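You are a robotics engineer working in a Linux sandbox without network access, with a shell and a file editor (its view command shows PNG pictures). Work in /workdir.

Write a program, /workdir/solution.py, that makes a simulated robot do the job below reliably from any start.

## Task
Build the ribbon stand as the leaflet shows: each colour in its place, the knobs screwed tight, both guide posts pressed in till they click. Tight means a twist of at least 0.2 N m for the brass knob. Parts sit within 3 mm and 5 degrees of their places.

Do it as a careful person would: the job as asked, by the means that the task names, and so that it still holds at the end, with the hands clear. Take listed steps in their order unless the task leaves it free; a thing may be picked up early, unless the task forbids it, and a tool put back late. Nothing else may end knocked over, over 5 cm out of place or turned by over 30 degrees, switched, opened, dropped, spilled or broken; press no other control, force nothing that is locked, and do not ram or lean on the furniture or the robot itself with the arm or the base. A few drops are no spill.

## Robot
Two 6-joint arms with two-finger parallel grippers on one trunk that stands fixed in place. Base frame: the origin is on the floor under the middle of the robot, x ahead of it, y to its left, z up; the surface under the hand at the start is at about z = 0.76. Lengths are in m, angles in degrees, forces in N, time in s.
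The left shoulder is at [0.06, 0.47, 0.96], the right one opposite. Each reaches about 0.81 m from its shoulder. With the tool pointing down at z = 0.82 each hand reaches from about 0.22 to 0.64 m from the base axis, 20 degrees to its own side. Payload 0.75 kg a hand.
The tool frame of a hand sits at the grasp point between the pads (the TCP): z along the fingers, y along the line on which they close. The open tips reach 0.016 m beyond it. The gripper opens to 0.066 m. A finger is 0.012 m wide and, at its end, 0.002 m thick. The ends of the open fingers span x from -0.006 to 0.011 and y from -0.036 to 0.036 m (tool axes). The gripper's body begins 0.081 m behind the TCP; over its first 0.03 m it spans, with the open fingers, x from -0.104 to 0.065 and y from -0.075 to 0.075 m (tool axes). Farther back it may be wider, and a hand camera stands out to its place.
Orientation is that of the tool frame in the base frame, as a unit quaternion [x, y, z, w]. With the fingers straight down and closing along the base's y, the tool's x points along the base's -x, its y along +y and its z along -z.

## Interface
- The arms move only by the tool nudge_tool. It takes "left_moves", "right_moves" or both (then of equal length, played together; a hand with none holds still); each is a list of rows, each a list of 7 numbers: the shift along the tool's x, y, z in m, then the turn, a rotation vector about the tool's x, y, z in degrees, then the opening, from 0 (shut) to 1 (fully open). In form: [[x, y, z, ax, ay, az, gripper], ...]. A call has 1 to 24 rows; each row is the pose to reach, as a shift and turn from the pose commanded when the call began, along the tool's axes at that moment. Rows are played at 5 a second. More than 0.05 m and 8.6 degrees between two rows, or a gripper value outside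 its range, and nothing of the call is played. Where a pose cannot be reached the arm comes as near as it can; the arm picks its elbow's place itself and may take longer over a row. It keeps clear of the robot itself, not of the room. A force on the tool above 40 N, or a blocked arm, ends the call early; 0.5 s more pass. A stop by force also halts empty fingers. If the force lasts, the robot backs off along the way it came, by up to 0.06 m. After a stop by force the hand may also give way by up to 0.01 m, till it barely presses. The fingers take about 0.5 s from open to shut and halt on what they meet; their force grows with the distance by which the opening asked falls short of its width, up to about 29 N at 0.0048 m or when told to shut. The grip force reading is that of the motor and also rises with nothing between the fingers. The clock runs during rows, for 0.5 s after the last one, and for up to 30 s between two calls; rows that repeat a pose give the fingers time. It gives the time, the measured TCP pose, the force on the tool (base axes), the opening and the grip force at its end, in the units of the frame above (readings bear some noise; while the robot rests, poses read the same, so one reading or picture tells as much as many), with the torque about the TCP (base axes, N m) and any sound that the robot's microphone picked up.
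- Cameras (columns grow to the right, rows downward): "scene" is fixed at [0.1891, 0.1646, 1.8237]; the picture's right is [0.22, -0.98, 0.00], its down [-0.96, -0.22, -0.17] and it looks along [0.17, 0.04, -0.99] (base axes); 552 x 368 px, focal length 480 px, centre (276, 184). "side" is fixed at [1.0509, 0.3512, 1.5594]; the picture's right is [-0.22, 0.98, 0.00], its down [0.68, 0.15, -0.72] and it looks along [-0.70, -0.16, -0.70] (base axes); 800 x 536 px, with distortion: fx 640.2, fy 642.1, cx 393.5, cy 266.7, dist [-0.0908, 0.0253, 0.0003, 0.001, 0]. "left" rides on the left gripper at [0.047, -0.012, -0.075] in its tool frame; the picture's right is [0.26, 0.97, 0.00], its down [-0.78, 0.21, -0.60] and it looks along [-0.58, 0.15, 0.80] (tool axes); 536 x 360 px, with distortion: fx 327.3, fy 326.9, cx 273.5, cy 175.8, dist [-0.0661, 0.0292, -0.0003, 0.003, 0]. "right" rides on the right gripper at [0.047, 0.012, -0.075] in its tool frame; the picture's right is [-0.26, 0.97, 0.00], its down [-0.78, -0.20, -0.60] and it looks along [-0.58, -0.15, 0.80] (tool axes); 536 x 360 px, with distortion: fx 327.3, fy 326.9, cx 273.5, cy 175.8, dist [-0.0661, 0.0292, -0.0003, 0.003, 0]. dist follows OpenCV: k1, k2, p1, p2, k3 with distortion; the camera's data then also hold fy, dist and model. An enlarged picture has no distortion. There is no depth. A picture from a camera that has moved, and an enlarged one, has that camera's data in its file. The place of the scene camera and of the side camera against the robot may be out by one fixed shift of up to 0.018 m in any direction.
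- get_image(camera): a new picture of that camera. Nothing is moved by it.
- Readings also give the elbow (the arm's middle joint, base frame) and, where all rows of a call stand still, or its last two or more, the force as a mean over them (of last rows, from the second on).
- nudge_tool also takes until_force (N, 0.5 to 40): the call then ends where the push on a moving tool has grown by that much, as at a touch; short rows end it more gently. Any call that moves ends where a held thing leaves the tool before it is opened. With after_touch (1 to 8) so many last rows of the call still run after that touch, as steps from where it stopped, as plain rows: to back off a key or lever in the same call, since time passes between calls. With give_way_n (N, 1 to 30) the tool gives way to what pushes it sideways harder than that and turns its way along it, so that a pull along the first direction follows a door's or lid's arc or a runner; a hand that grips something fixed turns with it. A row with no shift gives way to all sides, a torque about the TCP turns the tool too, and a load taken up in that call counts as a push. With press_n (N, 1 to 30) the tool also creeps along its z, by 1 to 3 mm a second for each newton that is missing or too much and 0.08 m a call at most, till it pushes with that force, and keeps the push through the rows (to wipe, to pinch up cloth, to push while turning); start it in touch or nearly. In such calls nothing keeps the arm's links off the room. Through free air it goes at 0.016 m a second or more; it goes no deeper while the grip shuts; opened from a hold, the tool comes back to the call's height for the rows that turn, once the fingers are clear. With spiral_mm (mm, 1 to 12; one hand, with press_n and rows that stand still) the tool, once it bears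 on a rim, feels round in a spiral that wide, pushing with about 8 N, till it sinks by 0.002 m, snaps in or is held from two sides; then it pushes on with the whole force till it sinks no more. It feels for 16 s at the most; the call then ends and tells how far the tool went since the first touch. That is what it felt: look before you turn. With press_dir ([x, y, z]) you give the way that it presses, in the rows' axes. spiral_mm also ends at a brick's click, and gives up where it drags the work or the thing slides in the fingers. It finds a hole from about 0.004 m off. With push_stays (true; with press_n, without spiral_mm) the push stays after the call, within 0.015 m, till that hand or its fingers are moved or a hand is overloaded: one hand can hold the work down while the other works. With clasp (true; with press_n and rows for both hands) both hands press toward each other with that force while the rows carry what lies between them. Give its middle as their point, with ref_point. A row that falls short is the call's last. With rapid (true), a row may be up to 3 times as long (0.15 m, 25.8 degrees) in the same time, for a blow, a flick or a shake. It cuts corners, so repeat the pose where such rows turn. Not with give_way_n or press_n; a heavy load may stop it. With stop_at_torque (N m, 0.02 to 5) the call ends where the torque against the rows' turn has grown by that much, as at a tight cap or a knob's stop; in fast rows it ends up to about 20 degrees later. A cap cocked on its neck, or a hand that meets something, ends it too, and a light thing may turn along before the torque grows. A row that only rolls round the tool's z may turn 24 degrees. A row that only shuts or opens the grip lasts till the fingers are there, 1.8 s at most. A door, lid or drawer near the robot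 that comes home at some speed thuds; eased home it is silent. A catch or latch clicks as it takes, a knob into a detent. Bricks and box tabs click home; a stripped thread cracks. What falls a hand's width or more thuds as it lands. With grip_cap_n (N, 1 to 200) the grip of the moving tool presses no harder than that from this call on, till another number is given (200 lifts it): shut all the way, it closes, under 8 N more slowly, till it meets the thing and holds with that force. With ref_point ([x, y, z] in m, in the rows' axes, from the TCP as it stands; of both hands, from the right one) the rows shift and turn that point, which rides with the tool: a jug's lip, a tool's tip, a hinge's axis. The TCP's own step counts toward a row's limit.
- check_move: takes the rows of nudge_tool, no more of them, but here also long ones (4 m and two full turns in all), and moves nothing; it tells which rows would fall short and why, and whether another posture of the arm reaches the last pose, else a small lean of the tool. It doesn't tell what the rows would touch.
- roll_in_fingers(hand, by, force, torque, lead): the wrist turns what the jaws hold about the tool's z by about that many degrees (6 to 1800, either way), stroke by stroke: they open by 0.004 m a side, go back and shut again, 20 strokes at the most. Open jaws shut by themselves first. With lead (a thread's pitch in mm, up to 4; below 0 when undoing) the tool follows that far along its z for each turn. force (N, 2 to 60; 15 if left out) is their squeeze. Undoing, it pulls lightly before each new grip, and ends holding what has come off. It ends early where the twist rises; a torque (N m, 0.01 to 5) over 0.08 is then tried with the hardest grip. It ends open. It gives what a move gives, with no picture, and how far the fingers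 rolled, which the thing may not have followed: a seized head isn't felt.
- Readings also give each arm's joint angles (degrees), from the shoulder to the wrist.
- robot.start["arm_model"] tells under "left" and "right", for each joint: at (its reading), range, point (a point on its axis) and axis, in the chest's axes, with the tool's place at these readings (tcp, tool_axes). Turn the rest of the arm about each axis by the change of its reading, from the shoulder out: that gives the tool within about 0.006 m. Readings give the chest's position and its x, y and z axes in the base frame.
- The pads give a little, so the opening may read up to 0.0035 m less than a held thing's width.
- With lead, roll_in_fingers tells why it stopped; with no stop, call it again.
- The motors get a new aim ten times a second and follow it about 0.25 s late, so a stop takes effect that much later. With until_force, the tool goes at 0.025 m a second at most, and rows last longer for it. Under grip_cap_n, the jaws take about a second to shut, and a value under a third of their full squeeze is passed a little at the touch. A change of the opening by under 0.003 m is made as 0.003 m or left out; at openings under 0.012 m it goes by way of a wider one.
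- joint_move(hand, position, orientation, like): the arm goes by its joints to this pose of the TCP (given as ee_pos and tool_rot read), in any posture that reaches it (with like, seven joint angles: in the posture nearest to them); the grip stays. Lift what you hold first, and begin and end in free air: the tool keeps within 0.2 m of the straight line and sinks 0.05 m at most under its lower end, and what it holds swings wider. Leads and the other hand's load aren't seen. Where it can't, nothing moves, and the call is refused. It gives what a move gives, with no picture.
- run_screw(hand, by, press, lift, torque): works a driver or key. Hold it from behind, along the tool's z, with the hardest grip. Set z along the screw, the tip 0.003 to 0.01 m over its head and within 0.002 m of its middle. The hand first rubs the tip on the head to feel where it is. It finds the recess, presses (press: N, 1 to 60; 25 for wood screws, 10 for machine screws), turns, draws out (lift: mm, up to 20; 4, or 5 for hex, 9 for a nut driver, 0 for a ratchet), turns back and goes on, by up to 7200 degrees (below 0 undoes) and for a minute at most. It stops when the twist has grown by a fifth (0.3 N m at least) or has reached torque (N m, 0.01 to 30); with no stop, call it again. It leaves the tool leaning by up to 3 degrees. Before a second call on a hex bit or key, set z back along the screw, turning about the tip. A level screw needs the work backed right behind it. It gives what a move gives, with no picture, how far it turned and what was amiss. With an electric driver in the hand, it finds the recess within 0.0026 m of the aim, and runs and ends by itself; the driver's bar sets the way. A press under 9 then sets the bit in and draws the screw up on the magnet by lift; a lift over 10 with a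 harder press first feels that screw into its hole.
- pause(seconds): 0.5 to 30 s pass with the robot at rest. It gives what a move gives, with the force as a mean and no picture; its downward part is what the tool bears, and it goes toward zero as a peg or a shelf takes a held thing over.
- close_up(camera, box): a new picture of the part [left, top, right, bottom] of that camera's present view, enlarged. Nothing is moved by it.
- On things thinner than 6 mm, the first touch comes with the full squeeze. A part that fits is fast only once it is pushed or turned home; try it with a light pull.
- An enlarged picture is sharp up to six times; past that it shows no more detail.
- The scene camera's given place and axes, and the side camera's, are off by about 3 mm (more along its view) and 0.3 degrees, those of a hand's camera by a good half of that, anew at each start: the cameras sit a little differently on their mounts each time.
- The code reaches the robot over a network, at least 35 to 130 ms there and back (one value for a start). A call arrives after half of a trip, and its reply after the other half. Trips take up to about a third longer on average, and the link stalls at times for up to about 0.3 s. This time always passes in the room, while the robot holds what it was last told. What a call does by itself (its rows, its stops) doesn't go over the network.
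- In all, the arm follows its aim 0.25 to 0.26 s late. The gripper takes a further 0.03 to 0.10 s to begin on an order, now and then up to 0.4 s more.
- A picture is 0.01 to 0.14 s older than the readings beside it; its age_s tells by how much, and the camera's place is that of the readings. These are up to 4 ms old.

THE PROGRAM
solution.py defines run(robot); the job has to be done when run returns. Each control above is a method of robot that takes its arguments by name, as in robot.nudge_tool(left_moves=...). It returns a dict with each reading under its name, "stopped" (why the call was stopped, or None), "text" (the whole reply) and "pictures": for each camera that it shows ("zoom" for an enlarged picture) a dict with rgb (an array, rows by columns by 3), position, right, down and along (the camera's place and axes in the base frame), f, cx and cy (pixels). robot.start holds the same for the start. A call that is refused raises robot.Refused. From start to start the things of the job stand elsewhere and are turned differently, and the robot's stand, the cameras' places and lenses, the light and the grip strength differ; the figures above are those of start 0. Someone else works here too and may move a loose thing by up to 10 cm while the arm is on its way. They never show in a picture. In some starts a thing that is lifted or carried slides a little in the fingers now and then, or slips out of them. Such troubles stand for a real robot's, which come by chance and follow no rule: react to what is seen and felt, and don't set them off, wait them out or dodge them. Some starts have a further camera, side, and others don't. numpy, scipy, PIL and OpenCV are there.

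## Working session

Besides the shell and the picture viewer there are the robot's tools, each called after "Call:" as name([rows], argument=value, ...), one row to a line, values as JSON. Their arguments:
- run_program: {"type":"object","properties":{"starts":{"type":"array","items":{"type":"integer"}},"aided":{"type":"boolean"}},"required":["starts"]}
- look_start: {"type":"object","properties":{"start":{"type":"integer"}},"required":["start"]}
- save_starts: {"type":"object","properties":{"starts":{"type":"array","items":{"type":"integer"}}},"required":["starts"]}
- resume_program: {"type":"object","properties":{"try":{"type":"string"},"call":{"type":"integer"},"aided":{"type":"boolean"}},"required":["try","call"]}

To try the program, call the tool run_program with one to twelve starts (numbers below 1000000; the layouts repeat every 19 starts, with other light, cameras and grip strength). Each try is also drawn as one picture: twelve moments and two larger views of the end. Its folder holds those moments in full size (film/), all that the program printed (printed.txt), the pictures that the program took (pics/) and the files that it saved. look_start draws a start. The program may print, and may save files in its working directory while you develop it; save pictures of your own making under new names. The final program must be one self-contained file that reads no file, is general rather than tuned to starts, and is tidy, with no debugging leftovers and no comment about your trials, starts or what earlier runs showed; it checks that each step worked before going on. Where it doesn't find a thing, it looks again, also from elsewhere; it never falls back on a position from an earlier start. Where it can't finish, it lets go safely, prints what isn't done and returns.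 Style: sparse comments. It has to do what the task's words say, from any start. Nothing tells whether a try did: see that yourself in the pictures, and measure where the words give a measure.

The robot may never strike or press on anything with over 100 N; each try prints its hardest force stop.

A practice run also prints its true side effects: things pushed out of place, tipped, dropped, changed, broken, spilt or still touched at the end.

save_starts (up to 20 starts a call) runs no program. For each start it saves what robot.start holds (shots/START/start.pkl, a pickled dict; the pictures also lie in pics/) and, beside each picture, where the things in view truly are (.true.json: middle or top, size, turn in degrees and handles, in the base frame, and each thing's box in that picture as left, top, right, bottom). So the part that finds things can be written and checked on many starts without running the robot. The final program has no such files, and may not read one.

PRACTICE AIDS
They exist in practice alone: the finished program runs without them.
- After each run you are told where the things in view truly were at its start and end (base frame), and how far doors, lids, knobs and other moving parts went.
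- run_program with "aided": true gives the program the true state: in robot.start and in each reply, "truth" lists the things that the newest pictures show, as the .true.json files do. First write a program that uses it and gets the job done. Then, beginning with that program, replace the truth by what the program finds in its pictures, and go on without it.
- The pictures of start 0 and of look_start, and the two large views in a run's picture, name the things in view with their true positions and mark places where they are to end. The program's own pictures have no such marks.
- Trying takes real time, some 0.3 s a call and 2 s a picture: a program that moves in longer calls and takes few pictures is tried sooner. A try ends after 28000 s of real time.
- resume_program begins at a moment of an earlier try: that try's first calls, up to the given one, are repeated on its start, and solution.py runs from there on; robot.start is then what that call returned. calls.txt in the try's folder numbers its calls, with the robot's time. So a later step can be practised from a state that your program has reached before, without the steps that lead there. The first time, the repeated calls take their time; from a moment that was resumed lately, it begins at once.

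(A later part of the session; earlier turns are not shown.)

View /workdir/work/a.png

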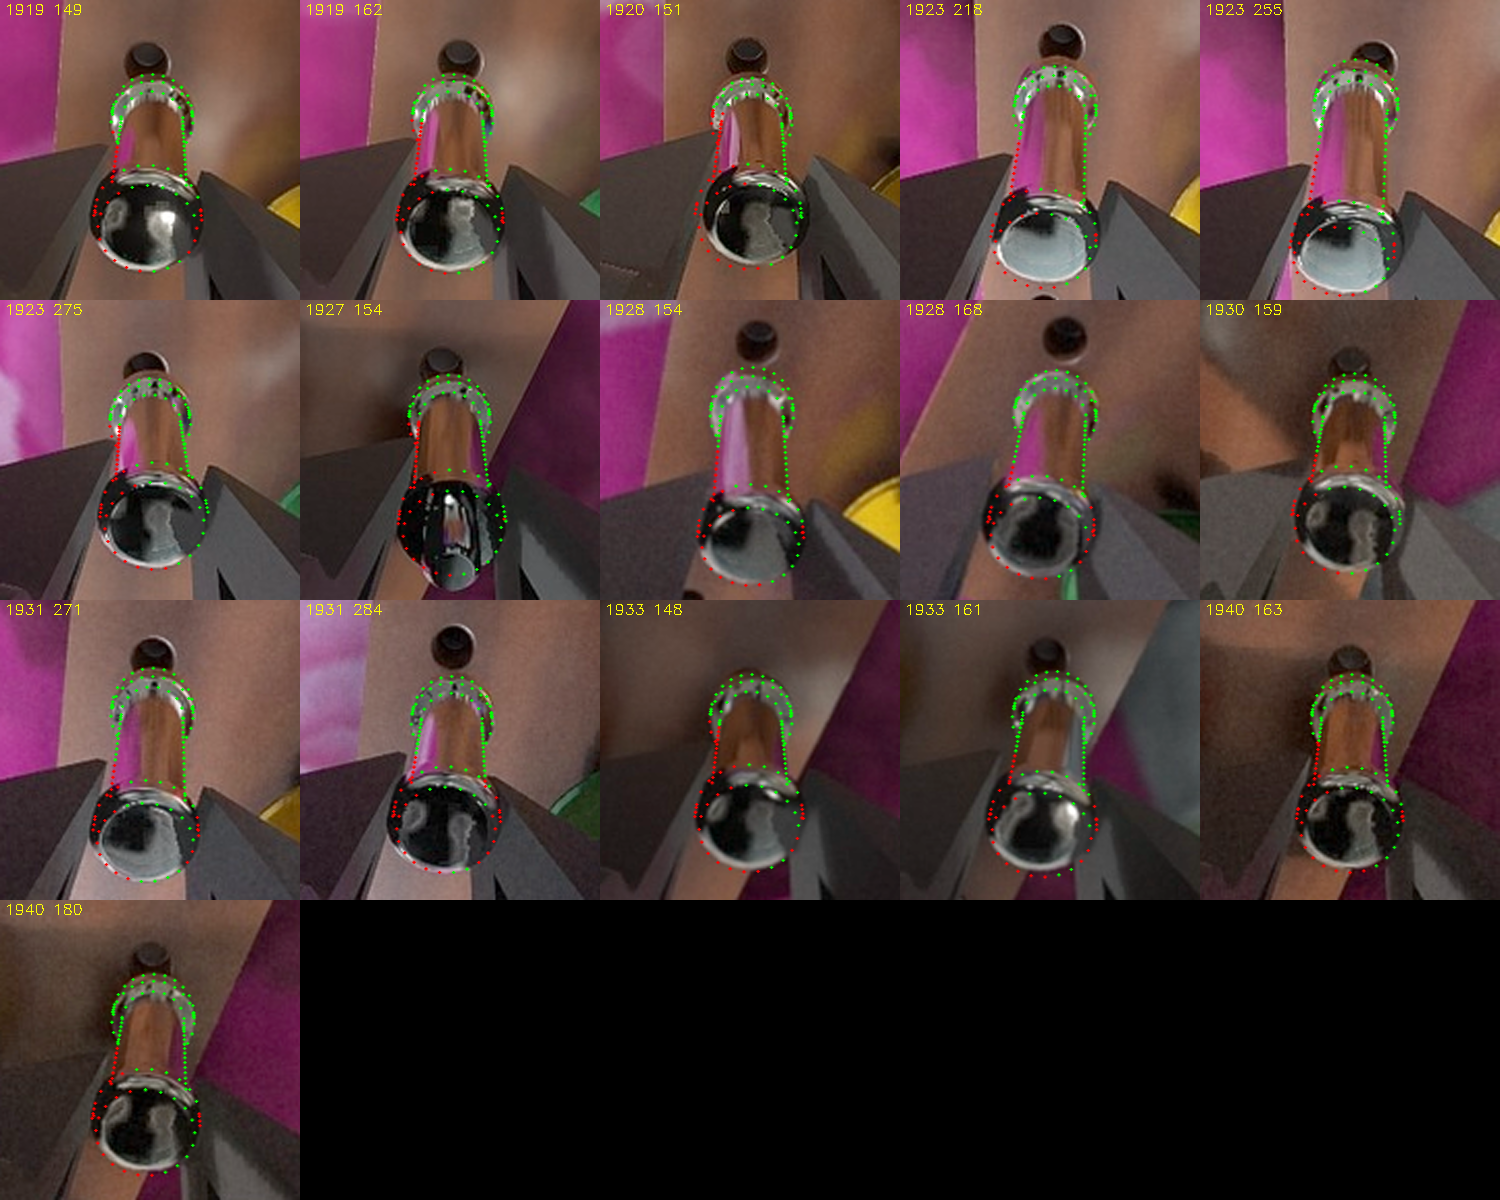

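```bash
cd /workdir && wc -l src/*.py work/*.py && cat src/a_core.py
```

```text
   536 src/a_core.py
   131 src/b_calib.py
   200 src/c_model.py
   195 src/d_find.py
   147 src/e_plan.py
   743 src/f_job.py
    81 work/ba.py
     9 work/calall.py
    51 work/calt.py
    31 work/cam.py
    52 work/collect1.py
     5 work/dd.py
    75 work/dev.py
    86 work/devlog.py
    12 work/drift.py
    24 work/e1.py
     6 work/ed.py
    52 work/fing.py
    42 work/fitk.py
    14 work/fitk2.py
    26 work/fitk3.py
    13 work/flip.py
    23 work/held.py
    48 work/id1.py
    12 work/k1.py
    15 work/k2.py
    18 work/kn.py
    27 work/meas.py
    11 work/mont.py
    18 work/p1.py
    11 work/p2.py
    20 work/peg.py
     8 work/q1.py
    18 work/q2.py
    10 work/q3.py
    19 work/q4.py
     5 work/r1.py
    16 work/r2.py
    51 work/sfm.py
    13 work/show.py
    11 work/show2.py
    10 work/show3.py
    33 work/t.py
    19 work/t1.py
    32 work/t2.py
    20 work/t3.py
    28 work/t4.py
    32 work/t5.py
    34 work/t_data.py
    24 work/t_geo.py
    66 work/t_geo2.py
     8 work/v1.py
    11 work/v10.py
    25 work/v11.py
    12 work/v12.py
    11 work/v13.py
    15 work/v2.py
     7 work/v3.py
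    33 work/v4.py
     4 work/v5.py
    12 work/v6.py
    20 work/v7.py
    41 work/v8.py
    13 work/v9.py
  3395 total
"""Builds the ribbon stand: spacer rings, wide reels, narrow reels, top bar, knobs, guide posts."""
import copy
import functools
import itertools

import cv2
import numpy as np
from scipy.spatial import ConvexHull, cKDTree
from scipy.spatial.distance import cdist

TABLE = 0.76
WORK_AREA = (0.2, 0.74, -0.38, 0.94)
UP = np.array([0.0, 0.0, 1.0])
SHOULDER_JOINT = 1
FINGER = ((17, (-2, 11), 4), (-35, (-26, 22), 22), (-50, (-28, 30), 30))


class Trouble(Exception):
    """A step that did not work."""


# ---------------------------------------------------------------- geometry

def unit(v):
    v = np.asarray(v, float)
    return v / np.maximum(np.linalg.norm(v, axis=-1, keepdims=True), 1e-12)


def rot(vector):
    return cv2.Rodrigues(np.asarray(vector, float))[0]


def rotvec(R):
    axis = np.array([R[2, 1] - R[1, 2], R[0, 2] - R[2, 0], R[1, 0] - R[0, 1]]) / 2
    sin, cos = np.linalg.norm(axis), (np.trace(R) - 1) / 2
    if cos < -0.99:
        return cv2.Rodrigues(np.ascontiguousarray(R))[0].ravel()
    return axis * (np.arctan2(sin, cos) / max(sin, 1e-12))


def turn(axis, degrees):
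    return rot(unit(axis) * np.radians(degrees))


def angle(a, b):
    return float(np.degrees(np.arccos(np.clip(unit(a) @ unit(b), -1, 1))))


def swing(a, b):
    """The shortest rotation that takes direction a to b."""
    axis = np.cross(a, b)
    if np.linalg.norm(axis) < 1e-9:
        axis = np.cross(a, [0.3, 0.5, 0.8])
    return turn(axis, angle(a, b))


def heading(degrees):
    return np.array([np.cos(np.radians(degrees)), np.sin(np.radians(degrees)), 0.0])


def bearing(v):
    return float(np.degrees(np.arctan2(v[1], v[0])))


def wrap(degrees, period=360):
    return (degrees + period / 2) % period - period / 2


def pose(R=None, p=(0, 0, 0)):
    T = np.eye(4)
    T[:3, :3] = np.eye(3) if R is None else R
    T[:3, 3] = p
    return T


def inverse(T):
    return pose(T[:3, :3].T, -T[:3, :3].T @ T[:3, 3])


def apply(T, points):
    return np.asarray(points, float) @ T[:3, :3].T + T[:3, 3]


def shifted(T, shift):
    return pose(T[:3, :3], T[:3, 3] + shift)


def raised(T, height):
    return shifted(T, UP * height)


def blend(A, B, s):
    R = rot(s * rotvec(B[:3, :3] @ A[:3, :3].T)) @ A[:3, :3]
    return pose(R, A[:3, 3] + s * (B[:3, 3] - A[:3, 3]))


def gap(A, B):
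    return np.linalg.norm(A[:3, 3] - B[:3, 3]), np.degrees(np.linalg.norm(rotvec(B[:3, :3] @ A[:3, :3].T)))


def squared(R):
    u, _, vt = np.linalg.svd(np.asarray(R, float))
    return u @ vt


def hand_rotation(yaw, lean=0.0, towards=None):
    """Fingers down, the camera looking along yaw, then the fingertips swung towards a bearing."""
    towards = yaw if towards is None else towards
    return turn(heading(towards - 90), lean) @ turn(UP, yaw) @ np.diag([-1.0, 1.0, -1.0])


# ---------------------------------------------------------------- pictures

class Picture:
    """A picture with its camera; T is the camera's pose, with axes right, down and along."""

    def __init__(self, data):
        self.rgb = np.ascontiguousarray(data["rgb"])
        self.given = pose(squared(np.array([data["right"], data["down"], data["along"]]).T), data["position"])
        self.T = self.given
        self.f = float(data["f"])
        self.centre = np.array([data["cx"], data["cy"]], float) - 0.5
        self.arm = self.joints = self.opening = None
        self.other_hands = []

    def gain_against(self, other):
        """The factors that give this picture the exposure and colour cast of another one."""
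        pixels = np.stack(np.meshgrid(*(np.linspace(3, n - 4, 60) for n in self.size)), -1)
        there = other.project(self.on_level(pixels, TABLE))
        both = other.shows(there) & (self.sample(pixels, self.hidden) == 0) & (other.sample(there, other.hidden) == 0)
        return np.median(((other.sample(there) + 1.0) / (self.sample(pixels) + 1.0))[both], 0) if both.any() else 1

    def smooth(self):
        return cv2.GaussianBlur(self.rgb.astype(np.float32), (0, 0), 0.7)

    def fingers(self, margin):
        """The corners of each finger in view."""
        hands = [(self.arm.forward(self.joints + self.arm.offset), self.opening)] if self.arm else []
        return [apply(tool, np.array([(x, side * (500 * opening + y), z) for z, xs, outer in FINGER
                                      for x in xs for y in (-margin, outer)]) / 1000)
                for tool, opening in hands + self.other_hands for side in (-1, 1)]

    def hidden(self):
        """The pixels that show the fingers, or nothing."""
        mask = cv2.dilate(np.uint8(~self.rgb.any(-1)), np.ones((5, 5)))
        for corners in self.fingers(1.5):
            cv2.fillConvexPoly(mask, cv2.convexHull(self.project(corners).astype(np.int32)), 1)
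        return mask * np.uint8(255)

    def finger_faces(self):
        return [ConvexHull(corners).equations for corners in self.fingers(0)]

    def screened(self, points):
        """Whether a finger lies between the eye and each point."""
        result = np.zeros(len(points), bool)
        for faces in self.finger_faces:
            start, end = (ends @ faces[:, :3].T + faces[:, 3] for ends in (points, self.eye))
            share = start / (start - end + 1e-12)
            result |= np.where(start > end, share, 0).max(1) < np.where(start > end, 1, share).min(1)
        return result

    @property
    def eye(self):
        return self.T[:3, 3]

    @property
    def size(self):
        return np.array(self.rgb.shape[1::-1])

    def project(self, points):
        local = (np.asarray(points, float) - self.eye) @ self.T[:3, :3]
        return self.f * local[..., :2] / np.maximum(local[..., 2:], 1e-4) + self.centre

    def local_rays(self, pixels):
        xy = (np.asarray(pixels, float) - self.centre) / self.f
        return np.concatenate([xy, np.ones_like(xy[..., :1])], -1)

    def on_level(self, pixels, z):
        rays = self.local_rays(pixels) @ self.T[:3, :3].T
        return self.eye + rays * (z - self.eye[2]) / np.minimum(rays[..., 2:], -0.05)

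    def shows(self, pixels, margin=0):
        return ((pixels >= margin) & (pixels <= self.size - 1 - margin)).all(-1)

    def sample(self, pixels, image=None):
        pixels = np.asarray(pixels, np.float32)
        return cv2.remap(self.rgb if image is None else image, pixels[..., 0], pixels[..., 1], cv2.INTER_LINEAR)


class Plan:
    """A picture redrawn as seen from straight above, true to scale at one height."""

    def __init__(self, picture, z, area, step):
        self.z, self.step = z, step
        self.origin = np.array([area[0], area[2]])
        x, y = np.meshgrid(np.arange(area[0], area[1], step), np.arange(area[2], area[3], step))
        self.points = np.stack([x, y, np.full_like(x, z)], -1)
        self.pixels = picture.project(self.points)
        self.rgb = picture.sample(self.pixels)
        self.valid = picture.shows(self.pixels) & self.rgb.any(-1)

    def place(self, pixels):
        xy = self.origin + self.step * np.asarray(pixels, float)
        return np.concatenate([xy, np.full_like(xy[..., :1], self.z)], -1)


# ---------------------------------------------------------------- arms

class Arm:
    """One arm. Poses and joint angles are the true ones, that is the readings plus the calibration."""
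    JOINTS = [0, 1, 3, 4, 5, 6]
    FULL = 0.066
    STIFFNESS = np.array([3, 4.6, 4, 0.6, 0.65, 0.17])  # N m a degree

    def __init__(self, robot, name):
        self.robot, self.name = robot, name
        model = robot.start["arm_model"][name]
        chest = np.array(robot.start["chest position"])
        self.points = np.array(model["point"])[self.JOINTS] + chest
        self.axes = unit(np.array(model["axis"])[self.JOINTS])
        self.at = np.array(model["at"])[self.JOINTS]
        self.limits = np.array(model["range"])[self.JOINTS]
        self.tool = pose(squared(np.array(model["tool_axes"]).T), np.array(model["tcp"]) + chest)
        self.shoulder = self.points[1]
        self.side = 1 if name == "left" else -1
        self.hand = np.sign(self.axes[5] @ self.tool[:3, 2])
        self.camera = pose(turn(UP, 90 - 15 * self.side) @ turn([1, 0, 0], -36.6), [0.0472, -0.0125 * self.side, -0.0754])
        self.offset, self.shift, self.mount = np.zeros(6), np.zeros(3), np.eye(4)
        # How far each joint rests from its command after a move down and after a move up its scale.
        self.lag = np.array([[0.22, 2.2, 0.75, 0.3, 0.25, 0.3], [-0.22, 0.3, 0.05, -0.3, -0.25, -0.3]])
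        self.command, self.way = None, np.zeros(6)
        self.opening = self.FULL
        self.sounds = ""
        self.read(robot.start)

    def chain(self, q):
        T, origins, axes = np.eye(4), [], []
        for point, axis, change in zip(self.points, self.axes, np.radians(q - self.at)):
            origins.append(T[:3, :3] @ point + T[:3, 3])
            axes.append(T[:3, :3] @ axis)
            R = rot(axis * change)
            T = T @ pose(R, point - R @ point)
        T = T @ self.tool
        return T, np.vstack([np.cross(axes, T[:3, 3] - origins).T, np.array(axes).T])

    def forward(self, q):
        return shifted(self.chain(q)[0], self.shift)

    def converge(self, T, q):
        for _ in range(40):
            now, jacobian = self.chain(q)
            error = np.r_[T[:3, 3] - now[:3, 3], rotvec(T[:3, :3] @ now[:3, :3].T)]
            if np.abs(error).max() < 1e-6:
                return q
            step = np.linalg.solve(jacobian.T @ jacobian + 1e-7 * np.eye(6), jacobian.T @ error)
            q = q + np.degrees(step) * min(1, 0.4 / np.abs(step).max())
        return None

    def stretch(self, T):
        """The wrist's distance from the shoulder, as a share of the most that it can be."""
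        wrist = apply(T @ inverse(self.tool), self.points[4])
        length = np.linalg.norm(np.diff(self.points[[1, 2, 4]], axis=0), axis=1).sum()
        return np.linalg.norm(wrist - self.shoulder) / length

    def solve(self, T, seed=None):
        """Joint angles for a pose, or None where it is out of reach."""
        if self.stretch(T) > 0.997:
            return None
        fresh = seed is None
        if fresh:
            way = bearing(T[:3, 3] - 0.2 * T[:3, 2] - self.shoulder)
            sense = np.sign(self.axes[0, 2])
            upright = swing(T[:3, 2], -UP) @ T[:3, :3]
            seed = np.array([sense * way, 10, 90, 0, 80 - 45 * T[:3, 2] @ heading(way),
                             sense * wrap(way - bearing(-upright[:, 0]))])
        q = self.converge(shifted(T, -self.shift), seed)
        if q is None:
            return None
        if fresh:
            q[5] = wrap(q[5])
        read = q - self.offset
        inside = (read > self.limits[:, 0] + 4).all() and (read < self.limits[:, 1] - 4).all()
        return q if inside and q[2] > 18 else None

    def read(self, reply):
        x, y, z, w = unit(reply[self.name + "_tool_rot"])
        R = rot(unit([x, y, z]) * 2 * np.arctan2(np.linalg.norm([x, y, z]), w))
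        rough = np.array(reply[self.name + "_joint angles"])[self.JOINTS]
        self.given = pose(R, reply[self.name + "_ee_pos"])
        jacobian = self.chain(rough)[1]
        now = self.chain(rough)[0]
        error = np.r_[self.given[:3, 3] - now[:3, 3], rotvec(R @ now[:3, :3].T)]
        weight = np.r_[[1e4] * 3, [1e3] * 3]
        rows = np.vstack([jacobian * weight[:, None], 500 * np.eye(6)])
        self.reading = rough + np.degrees(np.linalg.lstsq(rows, np.r_[error * weight, np.zeros(6)], rcond=None)[0])
        self.width = reply[self.name + "_width"]
        self.force = np.array(reply[self.name + "_contact_force"])
        self.sounds += str(reply.get("heard") or "")
        self.reply = reply
        return reply

    @property
    def q(self):
        return self.reading + self.offset

    @property
    def T(self):
        return self.forward(self.q)

    def wait(self, seconds=0.5):
        return self.read(self.robot.pause(seconds=seconds))

    def synchronise(self):
        """Sets the command anew where the arm stands, after a call that has changed it by itself."""
        command = self.reading - self.lag.mean(0)
        T = self.chain(command)[0]
        vector = rotvec(T[:3, :3])
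        half = np.linalg.norm(vector) / 2
        self.read(self.robot.joint_move(
            hand=self.name, position=T[:3, 3].tolist(), like=np.insert(command, 2, 0).tolist(),
            orientation=np.r_[unit(vector) * np.sin(half), np.cos(half)].tolist()))
        self.command, self.way = command, np.zeros(6)

    def play(self, commands):
        """Sends joint commands as rows, split where a step would be too long."""
        dense, last = [], self.command
        for command in commands:
            for count in itertools.count(int(np.abs(command - last).max() / 10) + 1):
                steps = np.linspace(last, command, count + 1)
                poses = [self.chain(q)[0] for q in steps]
                if (np.array([gap(A, B) for A, B in zip(poses, poses[1:])]) < [0.045, 8]).all():
                    break
            dense += list(steps[1:])
            last = command
        for first in range(0, len(dense), 24):
            part = dense[first:first + 24]
            back = inverse(self.chain(self.command)[0])
            rows = [[*D[:3, 3], *np.degrees(rotvec(D[:3, :3])), self.opening / self.FULL]
                    for D in (back @ self.chain(command)[0] for command in part)]
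            reply = self.read(self.robot.nudge_tool(**{self.name + "_moves": np.round(rows, 7).tolist()}))
            self.command = part[-1].copy()
            played(self)  #dev
            if reply["stopped"]:
                self.command = None
                raise Trouble("the %s arm was stopped: %s" % (self.name, reply["stopped"]))

    def follow(self, path, learn=True):
        """Goes through true joint angles, taking up each joint's friction ahead of its way."""
        if self.command is None:
            self.synchronise()
        here, commands = self.q, []
        ahead = self.command - self.reading
        travel = np.zeros(6)
        for q in path:
            step = q - here
            moving = np.abs(step) > 0.025
            travel = np.where(moving, np.where(step * travel > 0, travel, 0) + step, travel)
            ahead = np.where(moving, -np.where(step > 0, self.lag[1], self.lag[0]), ahead)
            commands.append(q - self.offset + ahead)
            here = np.where(moving, q, here)
        self.way = np.where(travel != 0, np.sign(travel), self.way)
        self.play(commands + commands[-1:])
        if learn:
            for j in np.nonzero(np.abs(travel) > 0.6)[0]:
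                side = int(travel[j] > 0)
                change = np.clip(self.reading[j] - self.command[j] - self.lag[side, j], -1, 1)
                self.lag[side, j] += 0.7 * change
                self.lag[1 - side, j] += 0.3 * change * (j == SHOULDER_JOINT)
                learned(self, j, side, travel[j])  #dev

    def trim(self, step):
        """Turns joints by small angles; one that turns back first crosses its slack."""
        moving = np.abs(step) > 0.03
        back = moving & (step * self.way <= 0)
        slack = -np.where(step > 0, self.lag[1], self.lag[0]) - (self.command - self.reading)
        command = self.relaxed(~moving & (np.arange(6) < 3)) + step * moving + 0.75 * slack * back
        self.way = np.where(moving, np.sign(step), self.way)
        self.play([command] * 2)

    def relaxed(self, joints=True):
        """The command with these joints in the middle of their slack, so that they do not creep on."""
        loaded = joints & (self.way != 0)
        self.way[loaded] = 0
        return np.where(loaded, self.reading - self.lag.mean(0), self.command)

    def relax(self):
        if self.command is None:
            self.synchronise()
        if self.way.any():
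            self.play([self.relaxed()])

    def slopes(self, point):
        """How far a point of the tool moves for a degree of each joint."""
        now, jacobian = self.chain(self.q)
        return np.radians(jacobian[:3] + np.cross(jacobian[3:].T, now[:3, :3] @ point).T)

    def arc(self, point):
        """The way that a point of the tool goes for each unit that the shoulder alone raises it."""
        slope = self.slopes(point)[:, SHOULDER_JOINT]
        return slope / slope[2]

    def settle(self, T, point, tolerance=0.00045, twist=2.0):
        """Trims the wrist, which steps finest, till the shoulder can lower a point to where a pose has it."""
        for attempt in range(12):
            now = self.T
            miss = apply(T, point) - apply(now, point)
            error = (miss - self.arc(point) * miss[2])[:2]
            askew = np.degrees(rotvec(T[:3, :3] @ now[:3, :3].T) @ now[:3, 2])
            ease = 1 + attempt / 9
            if np.linalg.norm(error) < tolerance * ease and abs(askew) < twist * ease:
                break
            if np.linalg.norm(error) > 0.005:
                self.go(shifted(T, -self.arc(point) * miss[2]), learn=False)
                continue
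            rows = np.vstack([self.slopes(point)[:2], 0.002 * now[:3, 2] @ self.chain(self.q)[1][3:], 5e-5 * np.eye(6)])
            wanted = np.r_[error * (np.abs(error) > tolerance / 3), 0.002 * askew, np.zeros(6)]
            step = np.linalg.lstsq(rows[:, 3:], wanted, rcond=None)[0]
            step[2] *= abs(step[2]) > 0.7 * twist
            self.trim(np.r_[0, 0, 0, step])
        log("    settled", attempt, 1000 * error, "above %.1f askew %.2f" % (-1000 * miss[2], askew))  #dev

    def sink(self, point, height):
        """Lowers a point by the shoulder alone, to a height or till it bears; returns how far it stays above."""
        j = SHOULDER_JOINT
        command = self.relaxed(np.arange(6) != j)
        command[j], self.way[j] = self.reading[j] - self.lag[1, j], 1
        for attempt in range(8):
            above = apply(self.T, point)[2] - height
            beyond = command[j] - self.reading[j] + self.lag[1, j]
            if above < 0.001 or (beyond > 0.5 and self.force[2] > 8) or beyond > 2:
                break
            command[j] += np.clip(above / -self.slopes(point)[2, j], 0.25, 0.5 if attempt else 2.5)
            self.play([command.copy()] * 2)
        log("    sunk", attempt, "above %.1f beyond %.2f" % (1000 * above, beyond), self.force)  #dev
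        return apply(self.T, point)[2] - height

    def land(self, T, point, beyond=0.0, **precision):
        """Lines a point up a little above where a pose has it, then lowers it there, or some way beyond."""
        self.go(shifted(T, 0.005 * self.arc(point)), 0.007)
        self.settle(T, point, **precision)
        return self.sink(point, apply(T, point)[2] - beyond) - beyond

    def push(self, point, force):
        """Presses a point of the tool straight down, ever harder, up to a force or till something snaps in."""
        j, self.sounds = SHOULDER_JOINT, ""
        command = self.command.copy()
        command[j] = max(command[j], self.reading[j] - self.lag[1, j])
        for _ in range(int(force / 2.5)):
            command = command - 3 * np.degrees(self.slopes(point)[2]) / self.STIFFNESS
            self.play([command] * 2)
            log("    push", self.force, 1000 * apply(self.T, point), self.sounds)  #dev
            if self.clicked or self.force[2] > force:
                break
        self.way[:] = 1

    @property
    def clicked(self):
        return "snap" in self.sounds or "click" in self.sounds

    def carry(self, point, place, learn=True):
        """Takes a point of the tool to a place without turning the tool."""
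        self.go(shifted(self.T, place - apply(self.T, point)), 0.01, learn)
        return apply(self.T, point) - place

    def line(self, T, step=0.02, start=None, seed=None):
        """Joint angles along the straight way to a pose, or None."""
        start, q = (self.T, self.q) if start is None else (start, seed)
        distance, degrees = gap(start, T)
        count = int(max(distance / step, degrees / 6)) + 1
        path = []
        for k in range(count):
            q = self.solve(blend(start, T, (k + 1) / count), q)
            if q is None:
                return None
            path.append(q)
        return path

    def go(self, T, step=0.02, learn=True):
        path = self.line(T, step)
        if path is None:
            raise Trouble("a pose is out of reach")
        self.follow(path, learn)

    def shift_along(self, way):
        """Goes straight along a way, or as much of it as the arm reaches."""
        for share in (1, 0.8, 0.6, 0.4, 0.2):
            path = self.line(shifted(self.T, share * way), 0.01)
            if path:
                return self.follow(path)

    def rise(self, height):
        self.shift_along(UP * height)

    def back_off(self, distance):
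        self.shift_along(-distance * self.T[:3, 2])

    def grip(self, opening):
        self.relax()
        self.opening = float(np.clip(opening, 0, self.FULL))
        self.play([self.command] * 3)

    @property
    def rolled(self):
        return self.reading[5] * self.hand

    @property
    def twist(self):
        """The torque that resists a forward roll."""
        return -float(np.array(self.reply[self.name + "_ft_torque"]) @ self.T[:3, 2])

    def roll(self, degrees, step=23.5, **options):
        """Turns the last joint alone, about the tool's z; tells whether the torque stopped it."""
        turns = np.linspace(0, degrees, int(abs(degrees) / step) + 2)[1:]
        rows = [[0, 0, 0, 0, 0, float(a), self.opening / self.FULL] for a in turns]
        stopped = self.read(self.robot.nudge_tool(**{self.name + "_moves": rows}, **options))["stopped"]
        self.command[5] += degrees * self.hand
        self.way[5] = np.sign(degrees) * self.hand
        if stopped:
            self.command, self.way = self.reading.copy(), np.ones(6)
            if "torque" not in stopped:
                raise Trouble("the %s arm was stopped: %s" % (self.name, stopped))
        return bool(stopped)

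    def camera_pose(self, picture):
        return self.forward(picture.joints + self.offset) @ self.camera @ self.mount

    def look(self):
        self.wait()
        width, height = self.robot.start["pictures"][self.name]["rgb"].shape[1::-1]
        picture = Picture(self.robot.close_up(camera=self.name, box=[0, 0, width, height])["pictures"]["zoom"])
        picture.arm, picture.joints, picture.opening = self, self.reading, self.width
        picture.T = self.camera_pose(picture)
        return picture
```

```bash
cd /workdir && cat src/b_calib.py src/c_model.py
```

```text
# ---------------------------------------------------------------- overhead camera and calibration

class Overhead:
    def __init__(self, robot):
        self.robot = robot
        self.whole = Picture(robot.start["pictures"]["scene"])
        self.T = self.whole.given

    def enlarge(self, box):
        picture = Picture(self.robot.close_up(camera="scene", box=[int(v) for v in box])["pictures"]["zoom"])
        picture.T = self.T
        return picture

    def look(self, point, zoom=6):
        self.whole.T = self.T
        half = self.whole.size / zoom / 2
        middle = np.clip(self.whole.project(point), half, self.whole.size - half)
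        return self.enlarge(np.r_[np.round(middle - half), np.round(middle + half)])

    def survey(self, zoom=4):
        """The work area in one large picture, joined from enlarged ones."""
        self.whole = Picture(self.robot.get_image(camera="scene")["pictures"]["scene"])
        self.whole.T = self.T
        spots = Plan(self.whole, TABLE, WORK_AREA, 0.02).pixels.reshape(-1, 2)
        size = self.whole.size
        joined = Picture(self.robot.start["pictures"]["scene"])
        joined.T, joined.f, joined.centre = self.T, joined.f * zoom, (joined.centre + 0.5) * zoom - 0.5
        joined.rgb = np.zeros((size[1] * zoom, size[0] * zoom, 3), np.uint8)
        for column, row in itertools.product(range(zoom), repeat=2):
            low, high = size * [column, row] // zoom, size * [column + 1, row + 1] // zoom
            if not ((spots > low - 3) & (spots < high + 3)).all(1).any():
                continue
            tile = self.enlarge(np.r_[low, high])
            pixels = np.stack(np.meshgrid(*(np.arange(a * zoom, b * zoom) for a, b in zip(low, high))), -1)
            source = np.clip((pixels - joined.centre) * tile.f / joined.f + tile.centre, 0, tile.size - 1)
            joined.rgb[low[1] * zoom:high[1] * zoom, low[0] * zoom:high[0] * zoom] = np.clip(
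                tile.sample(source) * tile.gain_against(self.whole), 1, 255)
        return joined


def landmarks(picture):
    """Spots of texture on the table: their pixels, rough places and descriptors."""
    area = np.array(WORK_AREA) + [0.02, 0.05, 0, 0]
    if picture.arm:
        area = np.clip(np.repeat(picture.eye[:2], 2) + [-0.42, 0.42, -0.42, 0.42], area[[0, 0, 2, 2]], area[[1, 1, 3, 3]])
    plan = Plan(picture, TABLE, area, 0.0007)
    valid = plan.valid & ((plan.points - picture.eye) @ picture.T[:3, 2] > 0.05)
    valid &= picture.sample(plan.pixels, picture.hidden) == 0
    grey = np.log(cv2.cvtColor(plan.rgb, cv2.COLOR_RGB2GRAY).astype(np.float32) + 15)
    weight = valid.astype(np.float32)
    grey -= cv2.GaussianBlur(grey * weight, (0, 0), 20) / (cv2.GaussianBlur(weight, (0, 0), 20) + 1e-6)
    grey = np.clip(128 + 260 * grey * weight, 0, 255).astype(np.uint8)
    sift = cv2.SIFT_create(nfeatures=3000 if picture.arm else 12000, contrastThreshold=0.012)
    spots, descriptors = sift.detectAndCompute(grey, cv2.erode(valid.astype(np.uint8), np.ones((13, 13))))
    if not spots:
        return np.zeros((0, 2)), np.zeros((0, 3)), np.zeros((0, 128), np.float32)
    places = plan.place([spot.pt for spot in spots])
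    return picture.project(places), places, np.sqrt(descriptors / descriptors.sum(1, keepdims=True))


def common_landmarks(a, b):
    a, b = ([part[cKDTree(other[1]).query(one[1], distance_upper_bound=0.11)[0] < 1] for part in one]
            for one, other in ((a, b), (b, a)))
    if min(len(a[0]), len(b[0])) < 20:
        return None
    likeness = (a[2] @ b[2].T) * (cdist(a[1], b[1], "sqeuclidean") < 0.11 ** 2)
    rows, best = np.arange(len(likeness)), likeness.argmax(1)
    first, mutual = likeness[rows, best], likeness.argmax(0)[best] == rows
    likeness[rows, best] = 0
    good = np.nonzero(mutual & (first > 0.85) & (1 - first < 0.64 * (1 - likeness.max(1))))[0]
    if len(good) < 14:
        return None
    H, inliers = cv2.findHomography(a[1][good, :2] * 1000, b[1][best[good], :2] * 1000, cv2.RANSAC, 4.0)
    if H is None or inliers.sum() < 14:
        return None
    good = np.random.default_rng(0).permutation(good[inliers.ravel() > 0])[:80]
    return a[0][good], b[0][best[good]]


def calibrate(arms, overhead, pictures):
    """Finds joint offsets and camera mounts such that all pictures agree on the table's texture."""
    found = [landmarks(picture) for picture in pictures]
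    first, second, rays_a, rays_b = [], [], [], []
    for i, j in itertools.combinations(range(len(pictures)), 2):
        common = common_landmarks(found[i], found[j])
        if common:
            first += [i] * len(common[0])
            second += [j] * len(common[0])
            rays_a.append(pictures[i].local_rays(common[0]))
            rays_b.append(pictures[j].local_rays(common[1]))
    for arm in arms:
        if sum(pictures[i].arm is arm for i in set(first + second)) < 6:
            raise Trouble("too few pictures of the %s hand match" % arm.name)
    rays_a, rays_b = np.vstack(rays_a), np.vstack(rays_b)

    def adopt(x):
        for arm, y in zip(arms, x[:30].reshape(2, 15)):
            arm.offset, arm.mount, arm.shift = y[:6], pose(rot(np.radians(y[9:12])), y[6:9] / 1000), y[12:] / 1000
        given = overhead.whole.given
        overhead.T = pose(rot(np.radians(x[33:36])) @ given[:3, :3], given[:3, 3] + x[30:33] / 1000)
        for picture in pictures:
            picture.T = picture.arm.camera_pose(picture) if picture.arm else overhead.T
        return np.array([picture.T for picture in pictures])

    def misfit(x):
        poses, hits, slopes = adopt(x), [], []
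        for index, rays in ((first, rays_a), (second, rays_b)):
            way = np.einsum("nij,nj->ni", poses[index, :3, :3], rays)
            slopes.append(way[:, :2] / way[:, 2:])
            hits.append(poses[index, :2, 3] + slopes[-1] * (TABLE + x[36] / 1000 - poses[index, 2, 3:]))
        miss, parallax = 1000 * (hits[0] - hits[1]), unit(slopes[0] - slopes[1])
        return np.r_[miss[:, 0] * parallax[:, 1] - miss[:, 1] * parallax[:, 0], (miss * parallax).sum(1)]

    per_arm = np.r_[1, 1, 1, 3, 3, 3, 2, 2, 3, [0.2] * 3, [0.3] * 3]
    spread = np.r_[per_arm, per_arm, [12] * 3, [0.3] * 3, 3]
    x, count = np.zeros(37), len(first)
    for scale in (30, 20, 10, 5, 3, 2, 1, 1, 0.6, 0.6, 0.6, 0.6, 0.6, 0.6):
        r = misfit(x)
        slope = np.array([(misfit(x + d) - r) / 0.01 for d in 0.01 * np.eye(37)]).T
        weight = 1 / (1 + (r / scale) ** 2) ** 2
        weight[count:] *= weight[:count]
        weight *= 0.2 / scale ** 2
        x = x - np.linalg.solve(slope.T @ (slope * weight[:, None]) + np.diag(spread ** -2),
                                slope.T @ (weight * r) + x / spread ** 2)
    error = np.median(np.abs(misfit(x)[:count]))
    log("calibration", count, round(error, 2), x)  #dev
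    if error > 1.2:
        raise Trouble("the pictures do not agree")
    return TABLE + x[36] / 1000


# ---------------------------------------------------------------- shapes

class Shape:
    """Solids and visible edges of a thing in its own frame, given in mm."""

    def __init__(self, rods=(), blocks=(), circles=(), lobes=()):
        self.rods = np.reshape(rods, (-1, 5)) / 1000  # x, y, radius, low, high
        self.blocks = np.reshape(blocks, (-1, 4)) / 1000  # half length, half width, low, high
        lines = [(np.zeros((0, 3)),) * 2]
        for x, y, radius, z, *wave in np.reshape(circles, (-1, 4)).tolist() + list(lobes):
            count = int(max(16, 3 * radius))
            phase = (np.arange(count)[:, None] + [0, 0.01]) * 2 * np.pi / count
            reach = radius + (wave[0] * np.cos(wave[1] * phase) if wave else 0)
            points = np.stack([x + reach * np.cos(phase), y + reach * np.sin(phase), z + 0 * phase], -1) / 1000
            lines.append((points[:, 0], unit(points[:, 1] - points[:, 0])))
        self.hulls = [np.array(list(itertools.product((-a, a), (-b, b), ends))) for a, b, *ends in self.blocks]
        for corners in self.hulls:
            lines += [self.segment(p, q, 0.005) for p, q in itertools.combinations(corners, 2) if (p != q).sum() == 1]
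        self.lines = [np.vstack(part) for part in zip(*lines)]
        self.hulls += [np.array([[x, y, z] + r * heading(k) for z in ends for k in range(0, 360, 15)])
                       for x, y, r, *ends in self.rods]
        self.points = np.vstack(self.hulls)
        self.low, self.high = self.points.min(0), self.points.max(0)
        self.middle, self.radius = (self.low + self.high) / 2, np.linalg.norm(self.high - self.low) / 2

    @staticmethod
    def segment(a, b, step):
        count = int(np.linalg.norm(b - a) / step) + 1
        return a + (np.arange(count)[:, None] + 0.5) / count * (b - a), np.tile(unit(b - a), (count, 1))

    def edges(self, eye):
        """Points and directions of the edges, with the rods' outlines as seen from an eye."""
        lines = [self.lines]
        for x, y, radius, low, high in self.rods:
            way = eye - [x, y, 0]
            if np.hypot(*way[:2]) > 1.5 * radius:
                for side in (-1, 1):
                    foot = [x, y, 0] + radius * heading(
                        bearing(way) + side * np.degrees(np.arccos(radius / np.hypot(*way[:2]))))
                    lines.append(self.segment(foot + UP * low, foot + UP * high, 0.002))
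        return [np.vstack(part) for part in zip(*lines)]

    def distance(self, points):
        x, y, z = np.moveaxis(points, -1, 0)
        solids = [(np.hypot(x - a, y - b) - r, np.maximum(low - z, z - high)) for a, b, r, low, high in self.rods]
        solids += [(np.abs(x) - a, np.abs(y) - b, np.maximum(low - z, z - high)) for a, b, low, high in self.blocks]
        return np.min([np.sqrt(sum(np.maximum(d, 0) ** 2 for d in sides)) + np.minimum(np.max(sides, 0), 0)
                       for sides in solids], 0)


def reel_shape(height):
    return Shape(rods=[(0, 0, 28, 0, 1.5), (0, 0, 26.3, 1.5, height - 1.5), (0, 0, 28, height - 1.5, height)],
                 circles=[(0, 0, 28, 0), (0, 0, 28, height), (0, 0, 13.7, height), (0, 0, 8.65, height)])


# The base's y points from the row of holes to the row of spindles.
SPINDLES = [(-82, 18), (0, 18), (82, 18)]
HOLES = [(-41, -40), (41, -40)]
BASE = Shape(blocks=[(125, 60, 0, 22)],
             rods=[(x, y, *size) for x, y in SPINDLES for size in ((8, 22, 78.6), (6.5, 78.6, 80.6), (2.9, 80.6, 96.3))],
             circles=[(x, y, *size) for x, y in SPINDLES for size in ((8, 22), (6.5, 80.6), (2, 97.3))]
             + [(x, y, 4.7, 21.8) for x, y in HOLES])
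RING = Shape(rods=[(0, 0, 18, 0, 11)], circles=[(0, 0, 18, 0), (0, 0, 18, 11), (0, 0, 8.7, 11)])
WIDE_REEL, NARROW_REEL = reel_shape(29), reel_shape(16)
BAR = Shape(blocks=[(102, 12, 0, 10)], circles=[(x, 0, 3.7, 10) for x, _ in SPINDLES] * 3)
KNOB = Shape(rods=[(0, 0, 8, 0, 9.3), (0, 0, 13.5, 9.3, 20.3)], circles=[(0, 0, 8, 0)],
             lobes=[(0, 0, 13.5, 9.2, 0.6, 8), (0, 0, 12.8, 20.9, 0.6, 8)])
POST = Shape(rods=[(0, 0, 4, 0.5, 11), (0, 0, 8, 11, 15), (0, 0, 6, 15, 52), (0, 0, 7.9, 52, 56.1)],
             circles=[(0, 0, 3.1, 0), (0, 0, 8, 11), (0, 0, 8, 15), (0, 0, 7.9, 52), (0, 0, 7.1, 56.8)])
LONG_BOARD = Shape(blocks=[(140, 95, 0, 8)])
HOLDERS = [(-45, -70), (45, -70)]
SHORT_BOARD = Shape(blocks=[(115, 100, 0, 8)], rods=[(x, y, 9, 8, 20) for x, y in HOLDERS],
                    circles=[(x, y, radius, 20) for x, y in HOLDERS for radius in (9, 4.6)])
LEAFLET = Shape(blocks=[(5, 220, 0, 310)])
PLATFORM = Shape(blocks=[(180, 610, 780, 835)], rods=[(60, y, 85, 835, 1000) for y in (-470, 470)])


class Thing:
    def __init__(self, name, shape, T=None):
        self.name, self.shape, self.T = name, shape, T

    @property
    def middle(self):
        return apply(self.T, self.shape.middle)

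    @property
    def axis(self):
        return self.T[:3, 2]

    def at(self, T):
        return Thing(self.name, self.shape, T)


def clearance(points, things, enough=0.02):
    """The distance of each point from the nearest thing, up to a distance that is enough."""
    result = np.full(points.shape[:-1], enough)
    for thing in things:
        local = apply(inverse(thing.T), points)
        near = ((local > thing.shape.low - enough) & (local < thing.shape.high + enough)).all(-1)
        if near.any():
            result[near] = np.minimum(result[near], thing.shape.distance(local[near]))
    return result


# ---------------------------------------------------------------- fitting shapes to pictures

SIGHT = np.r_[np.geomspace(0.0008, 0.025, 18), np.arange(0.03, 0.2, 0.006)]


class Evidence:
    """The colour steps that pictures show across a thing's visible edges. Moves are in mm and degrees."""

    def __init__(self, thing, pictures, others, reach):
        self.depth = max(6, int(reach))
        parts = [self.gather(thing, picture, others, reach) for picture in pictures]
        self.slopes, self.offsets, self.strengths = (np.vstack(part) for part in zip(*parts))
        self.count = len(self.slopes)

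    def gather(self, thing, picture, others, reach):
        points, ways = thing.shape.edges(apply(inverse(thing.T), picture.eye))
        points, ways = apply(thing.T, points), ways @ thing.T[:3, :3].T
        rays = unit(picture.eye - points)
        sight = points[:, None] + SIGHT[:, None] * rays[:, None]
        pixels = picture.project(points)
        seen = picture.shows(pixels, 4) & (np.abs((rays * ways).sum(1)) < 0.95)
        seen[seen] = clearance(sight[seen], [thing, *others], 0.001).min(1) > -0.0002
        seen &= ~picture.screened(points)
        if not seen.any():
            return np.zeros((0, 6)), np.zeros((0, self.depth)), np.zeros((0, self.depth))
        points, ways, rays, pixels = points[seen], ways[seen], rays[seen], pixels[seen]
        across = unit(np.cross(rays, ways))
        along = unit(picture.project(points + 0.001 * ways) - pixels)
        normal = along[:, ::-1] * [1, -1]
        scale = ((picture.project(points + 0.001 * across) - pixels) * normal).sum(1)
        step = max(0.5, np.median(np.abs(scale)) / 8)
        half = int(reach * np.median(np.abs(scale)) / step) + 6
        spots = pixels[:, None] + step * np.arange(-half, half + 1)[:, None] * normal[:, None]
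        profile = np.mean([picture.sample(spots + 2 * k * step * along[:, None], picture.smooth)
                           for k in range(-2, 3)], 0)
        change = np.linalg.norm(profile[:, 2:] - profile[:, :-2], axis=2) / (profile[:, 1:-1].mean(2) + 30)
        clear = picture.sample(spots, picture.hidden) == 0
        change *= ((clear | ~clear[:, half, None]) & picture.shows(spots, 3))[:, 1:-1]
        before, here, after = change[:, :-2], change[:, 1:-1], change[:, 2:]
        peaks = np.where((here > before) & (here >= after) & (before * after > 0), here, 0)
        offsets = np.arange(2 - half, half - 1) + (after - before) / np.maximum(4 * here - 2 * (before + after), 1e-6)
        best = np.argsort(-peaks, axis=1)[:, :self.depth]
        peaks, offsets = np.take_along_axis(peaks, best, 1), np.take_along_axis(offsets, best, 1)
        slopes = np.c_[across, np.cross(1000 * (points - thing.middle), across) * np.pi / 180]
        return slopes, offsets * step / scale[:, None], peaks ** 2 / (peaks ** 2 + 0.06 ** 2)

    def likeness(self, moves, blur):
        miss = self.offsets - (moves @ self.slopes.T)[..., None]
        return self.strengths * np.exp(-0.5 * np.minimum((miss / blur) ** 2, 50))

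    def support(self, moves, blur=0.4):
        return self.likeness(moves, blur).max(-1).sum(-1) / max(self.count, 1)

    def settle(self, move, blurs, stiffness, home):
        for blur in np.repeat(blurs, 3):
            share = self.likeness(move, blur) * self.strengths
            share *= 0.1 / blur ** 2 / (share.sum(1, keepdims=True) + 0.15)
            move = np.linalg.solve(self.slopes.T @ (self.slopes * share.sum(1, keepdims=True)) + stiffness,
                                   self.slopes.T @ (share * self.offsets).sum(1) + stiffness @ home)
        return move


def fit(thing, pictures, others, spread, axes=np.eye(3)):
    """The pose that suits the pictures best, and the share of its edges that they show (NaN if out of sight).

    spread tells how far off the thing's pose may be along and about the axes, in mm and degrees.
    """
    root = np.kron(np.eye(2), axes) * np.maximum(spread, 0.01)
    stiffness, first = np.linalg.inv(root @ root.T), thing
    random = np.random.default_rng(0)

    def moved(thing, move):
        R = rot(np.radians(move[3:]))
        return thing.at(pose(R, thing.middle + move[:3] / 1000 - R @ thing.middle) @ thing.T)

    def home(thing):
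        return np.r_[1000 * (first.middle - thing.middle), np.degrees(rotvec(first.T[:3, :3] @ thing.T[:3, :3].T))]

    reach = min(2.5 * max(*spread[:3], 12 * thing.shape.radius * max(spread[3:])) + 1.5, 16)
    evidence, trials = Evidence(thing, pictures, others, reach), []
    guesses = random.normal(size=(int(150 * reach), 6)) @ root.T
    scores = np.concatenate([evidence.support(part, 0.9) for part in np.array_split(guesses, int(reach))])
    for guess in [np.zeros(6), *guesses[np.argsort(-scores)[:int(reach / 2) + 2]]]:
        trial = moved(thing, evidence.settle(guess, [1.0, 0.6], stiffness, np.zeros(6)))
        if any(np.abs(home(trial) - home(other)).max() < 0.7 for _, other, _ in trials):
            continue
        for blurs in ([0.7, 0.5], [0.35, 0.25]):
            close = Evidence(trial, pictures, others, 2.5)
            move = close.settle(np.zeros(6), blurs, stiffness, home(trial))
            trial = moved(trial, move)
        support = close.support(move) if close.count >= 25 else np.nan
        trials.append((support - 0.004 * home(trial) @ stiffness @ home(trial), trial, support))
    _, best, support = max(trials, key=lambda trial: np.nan_to_num(trial[0], nan=-9))
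    return best.T, support
```

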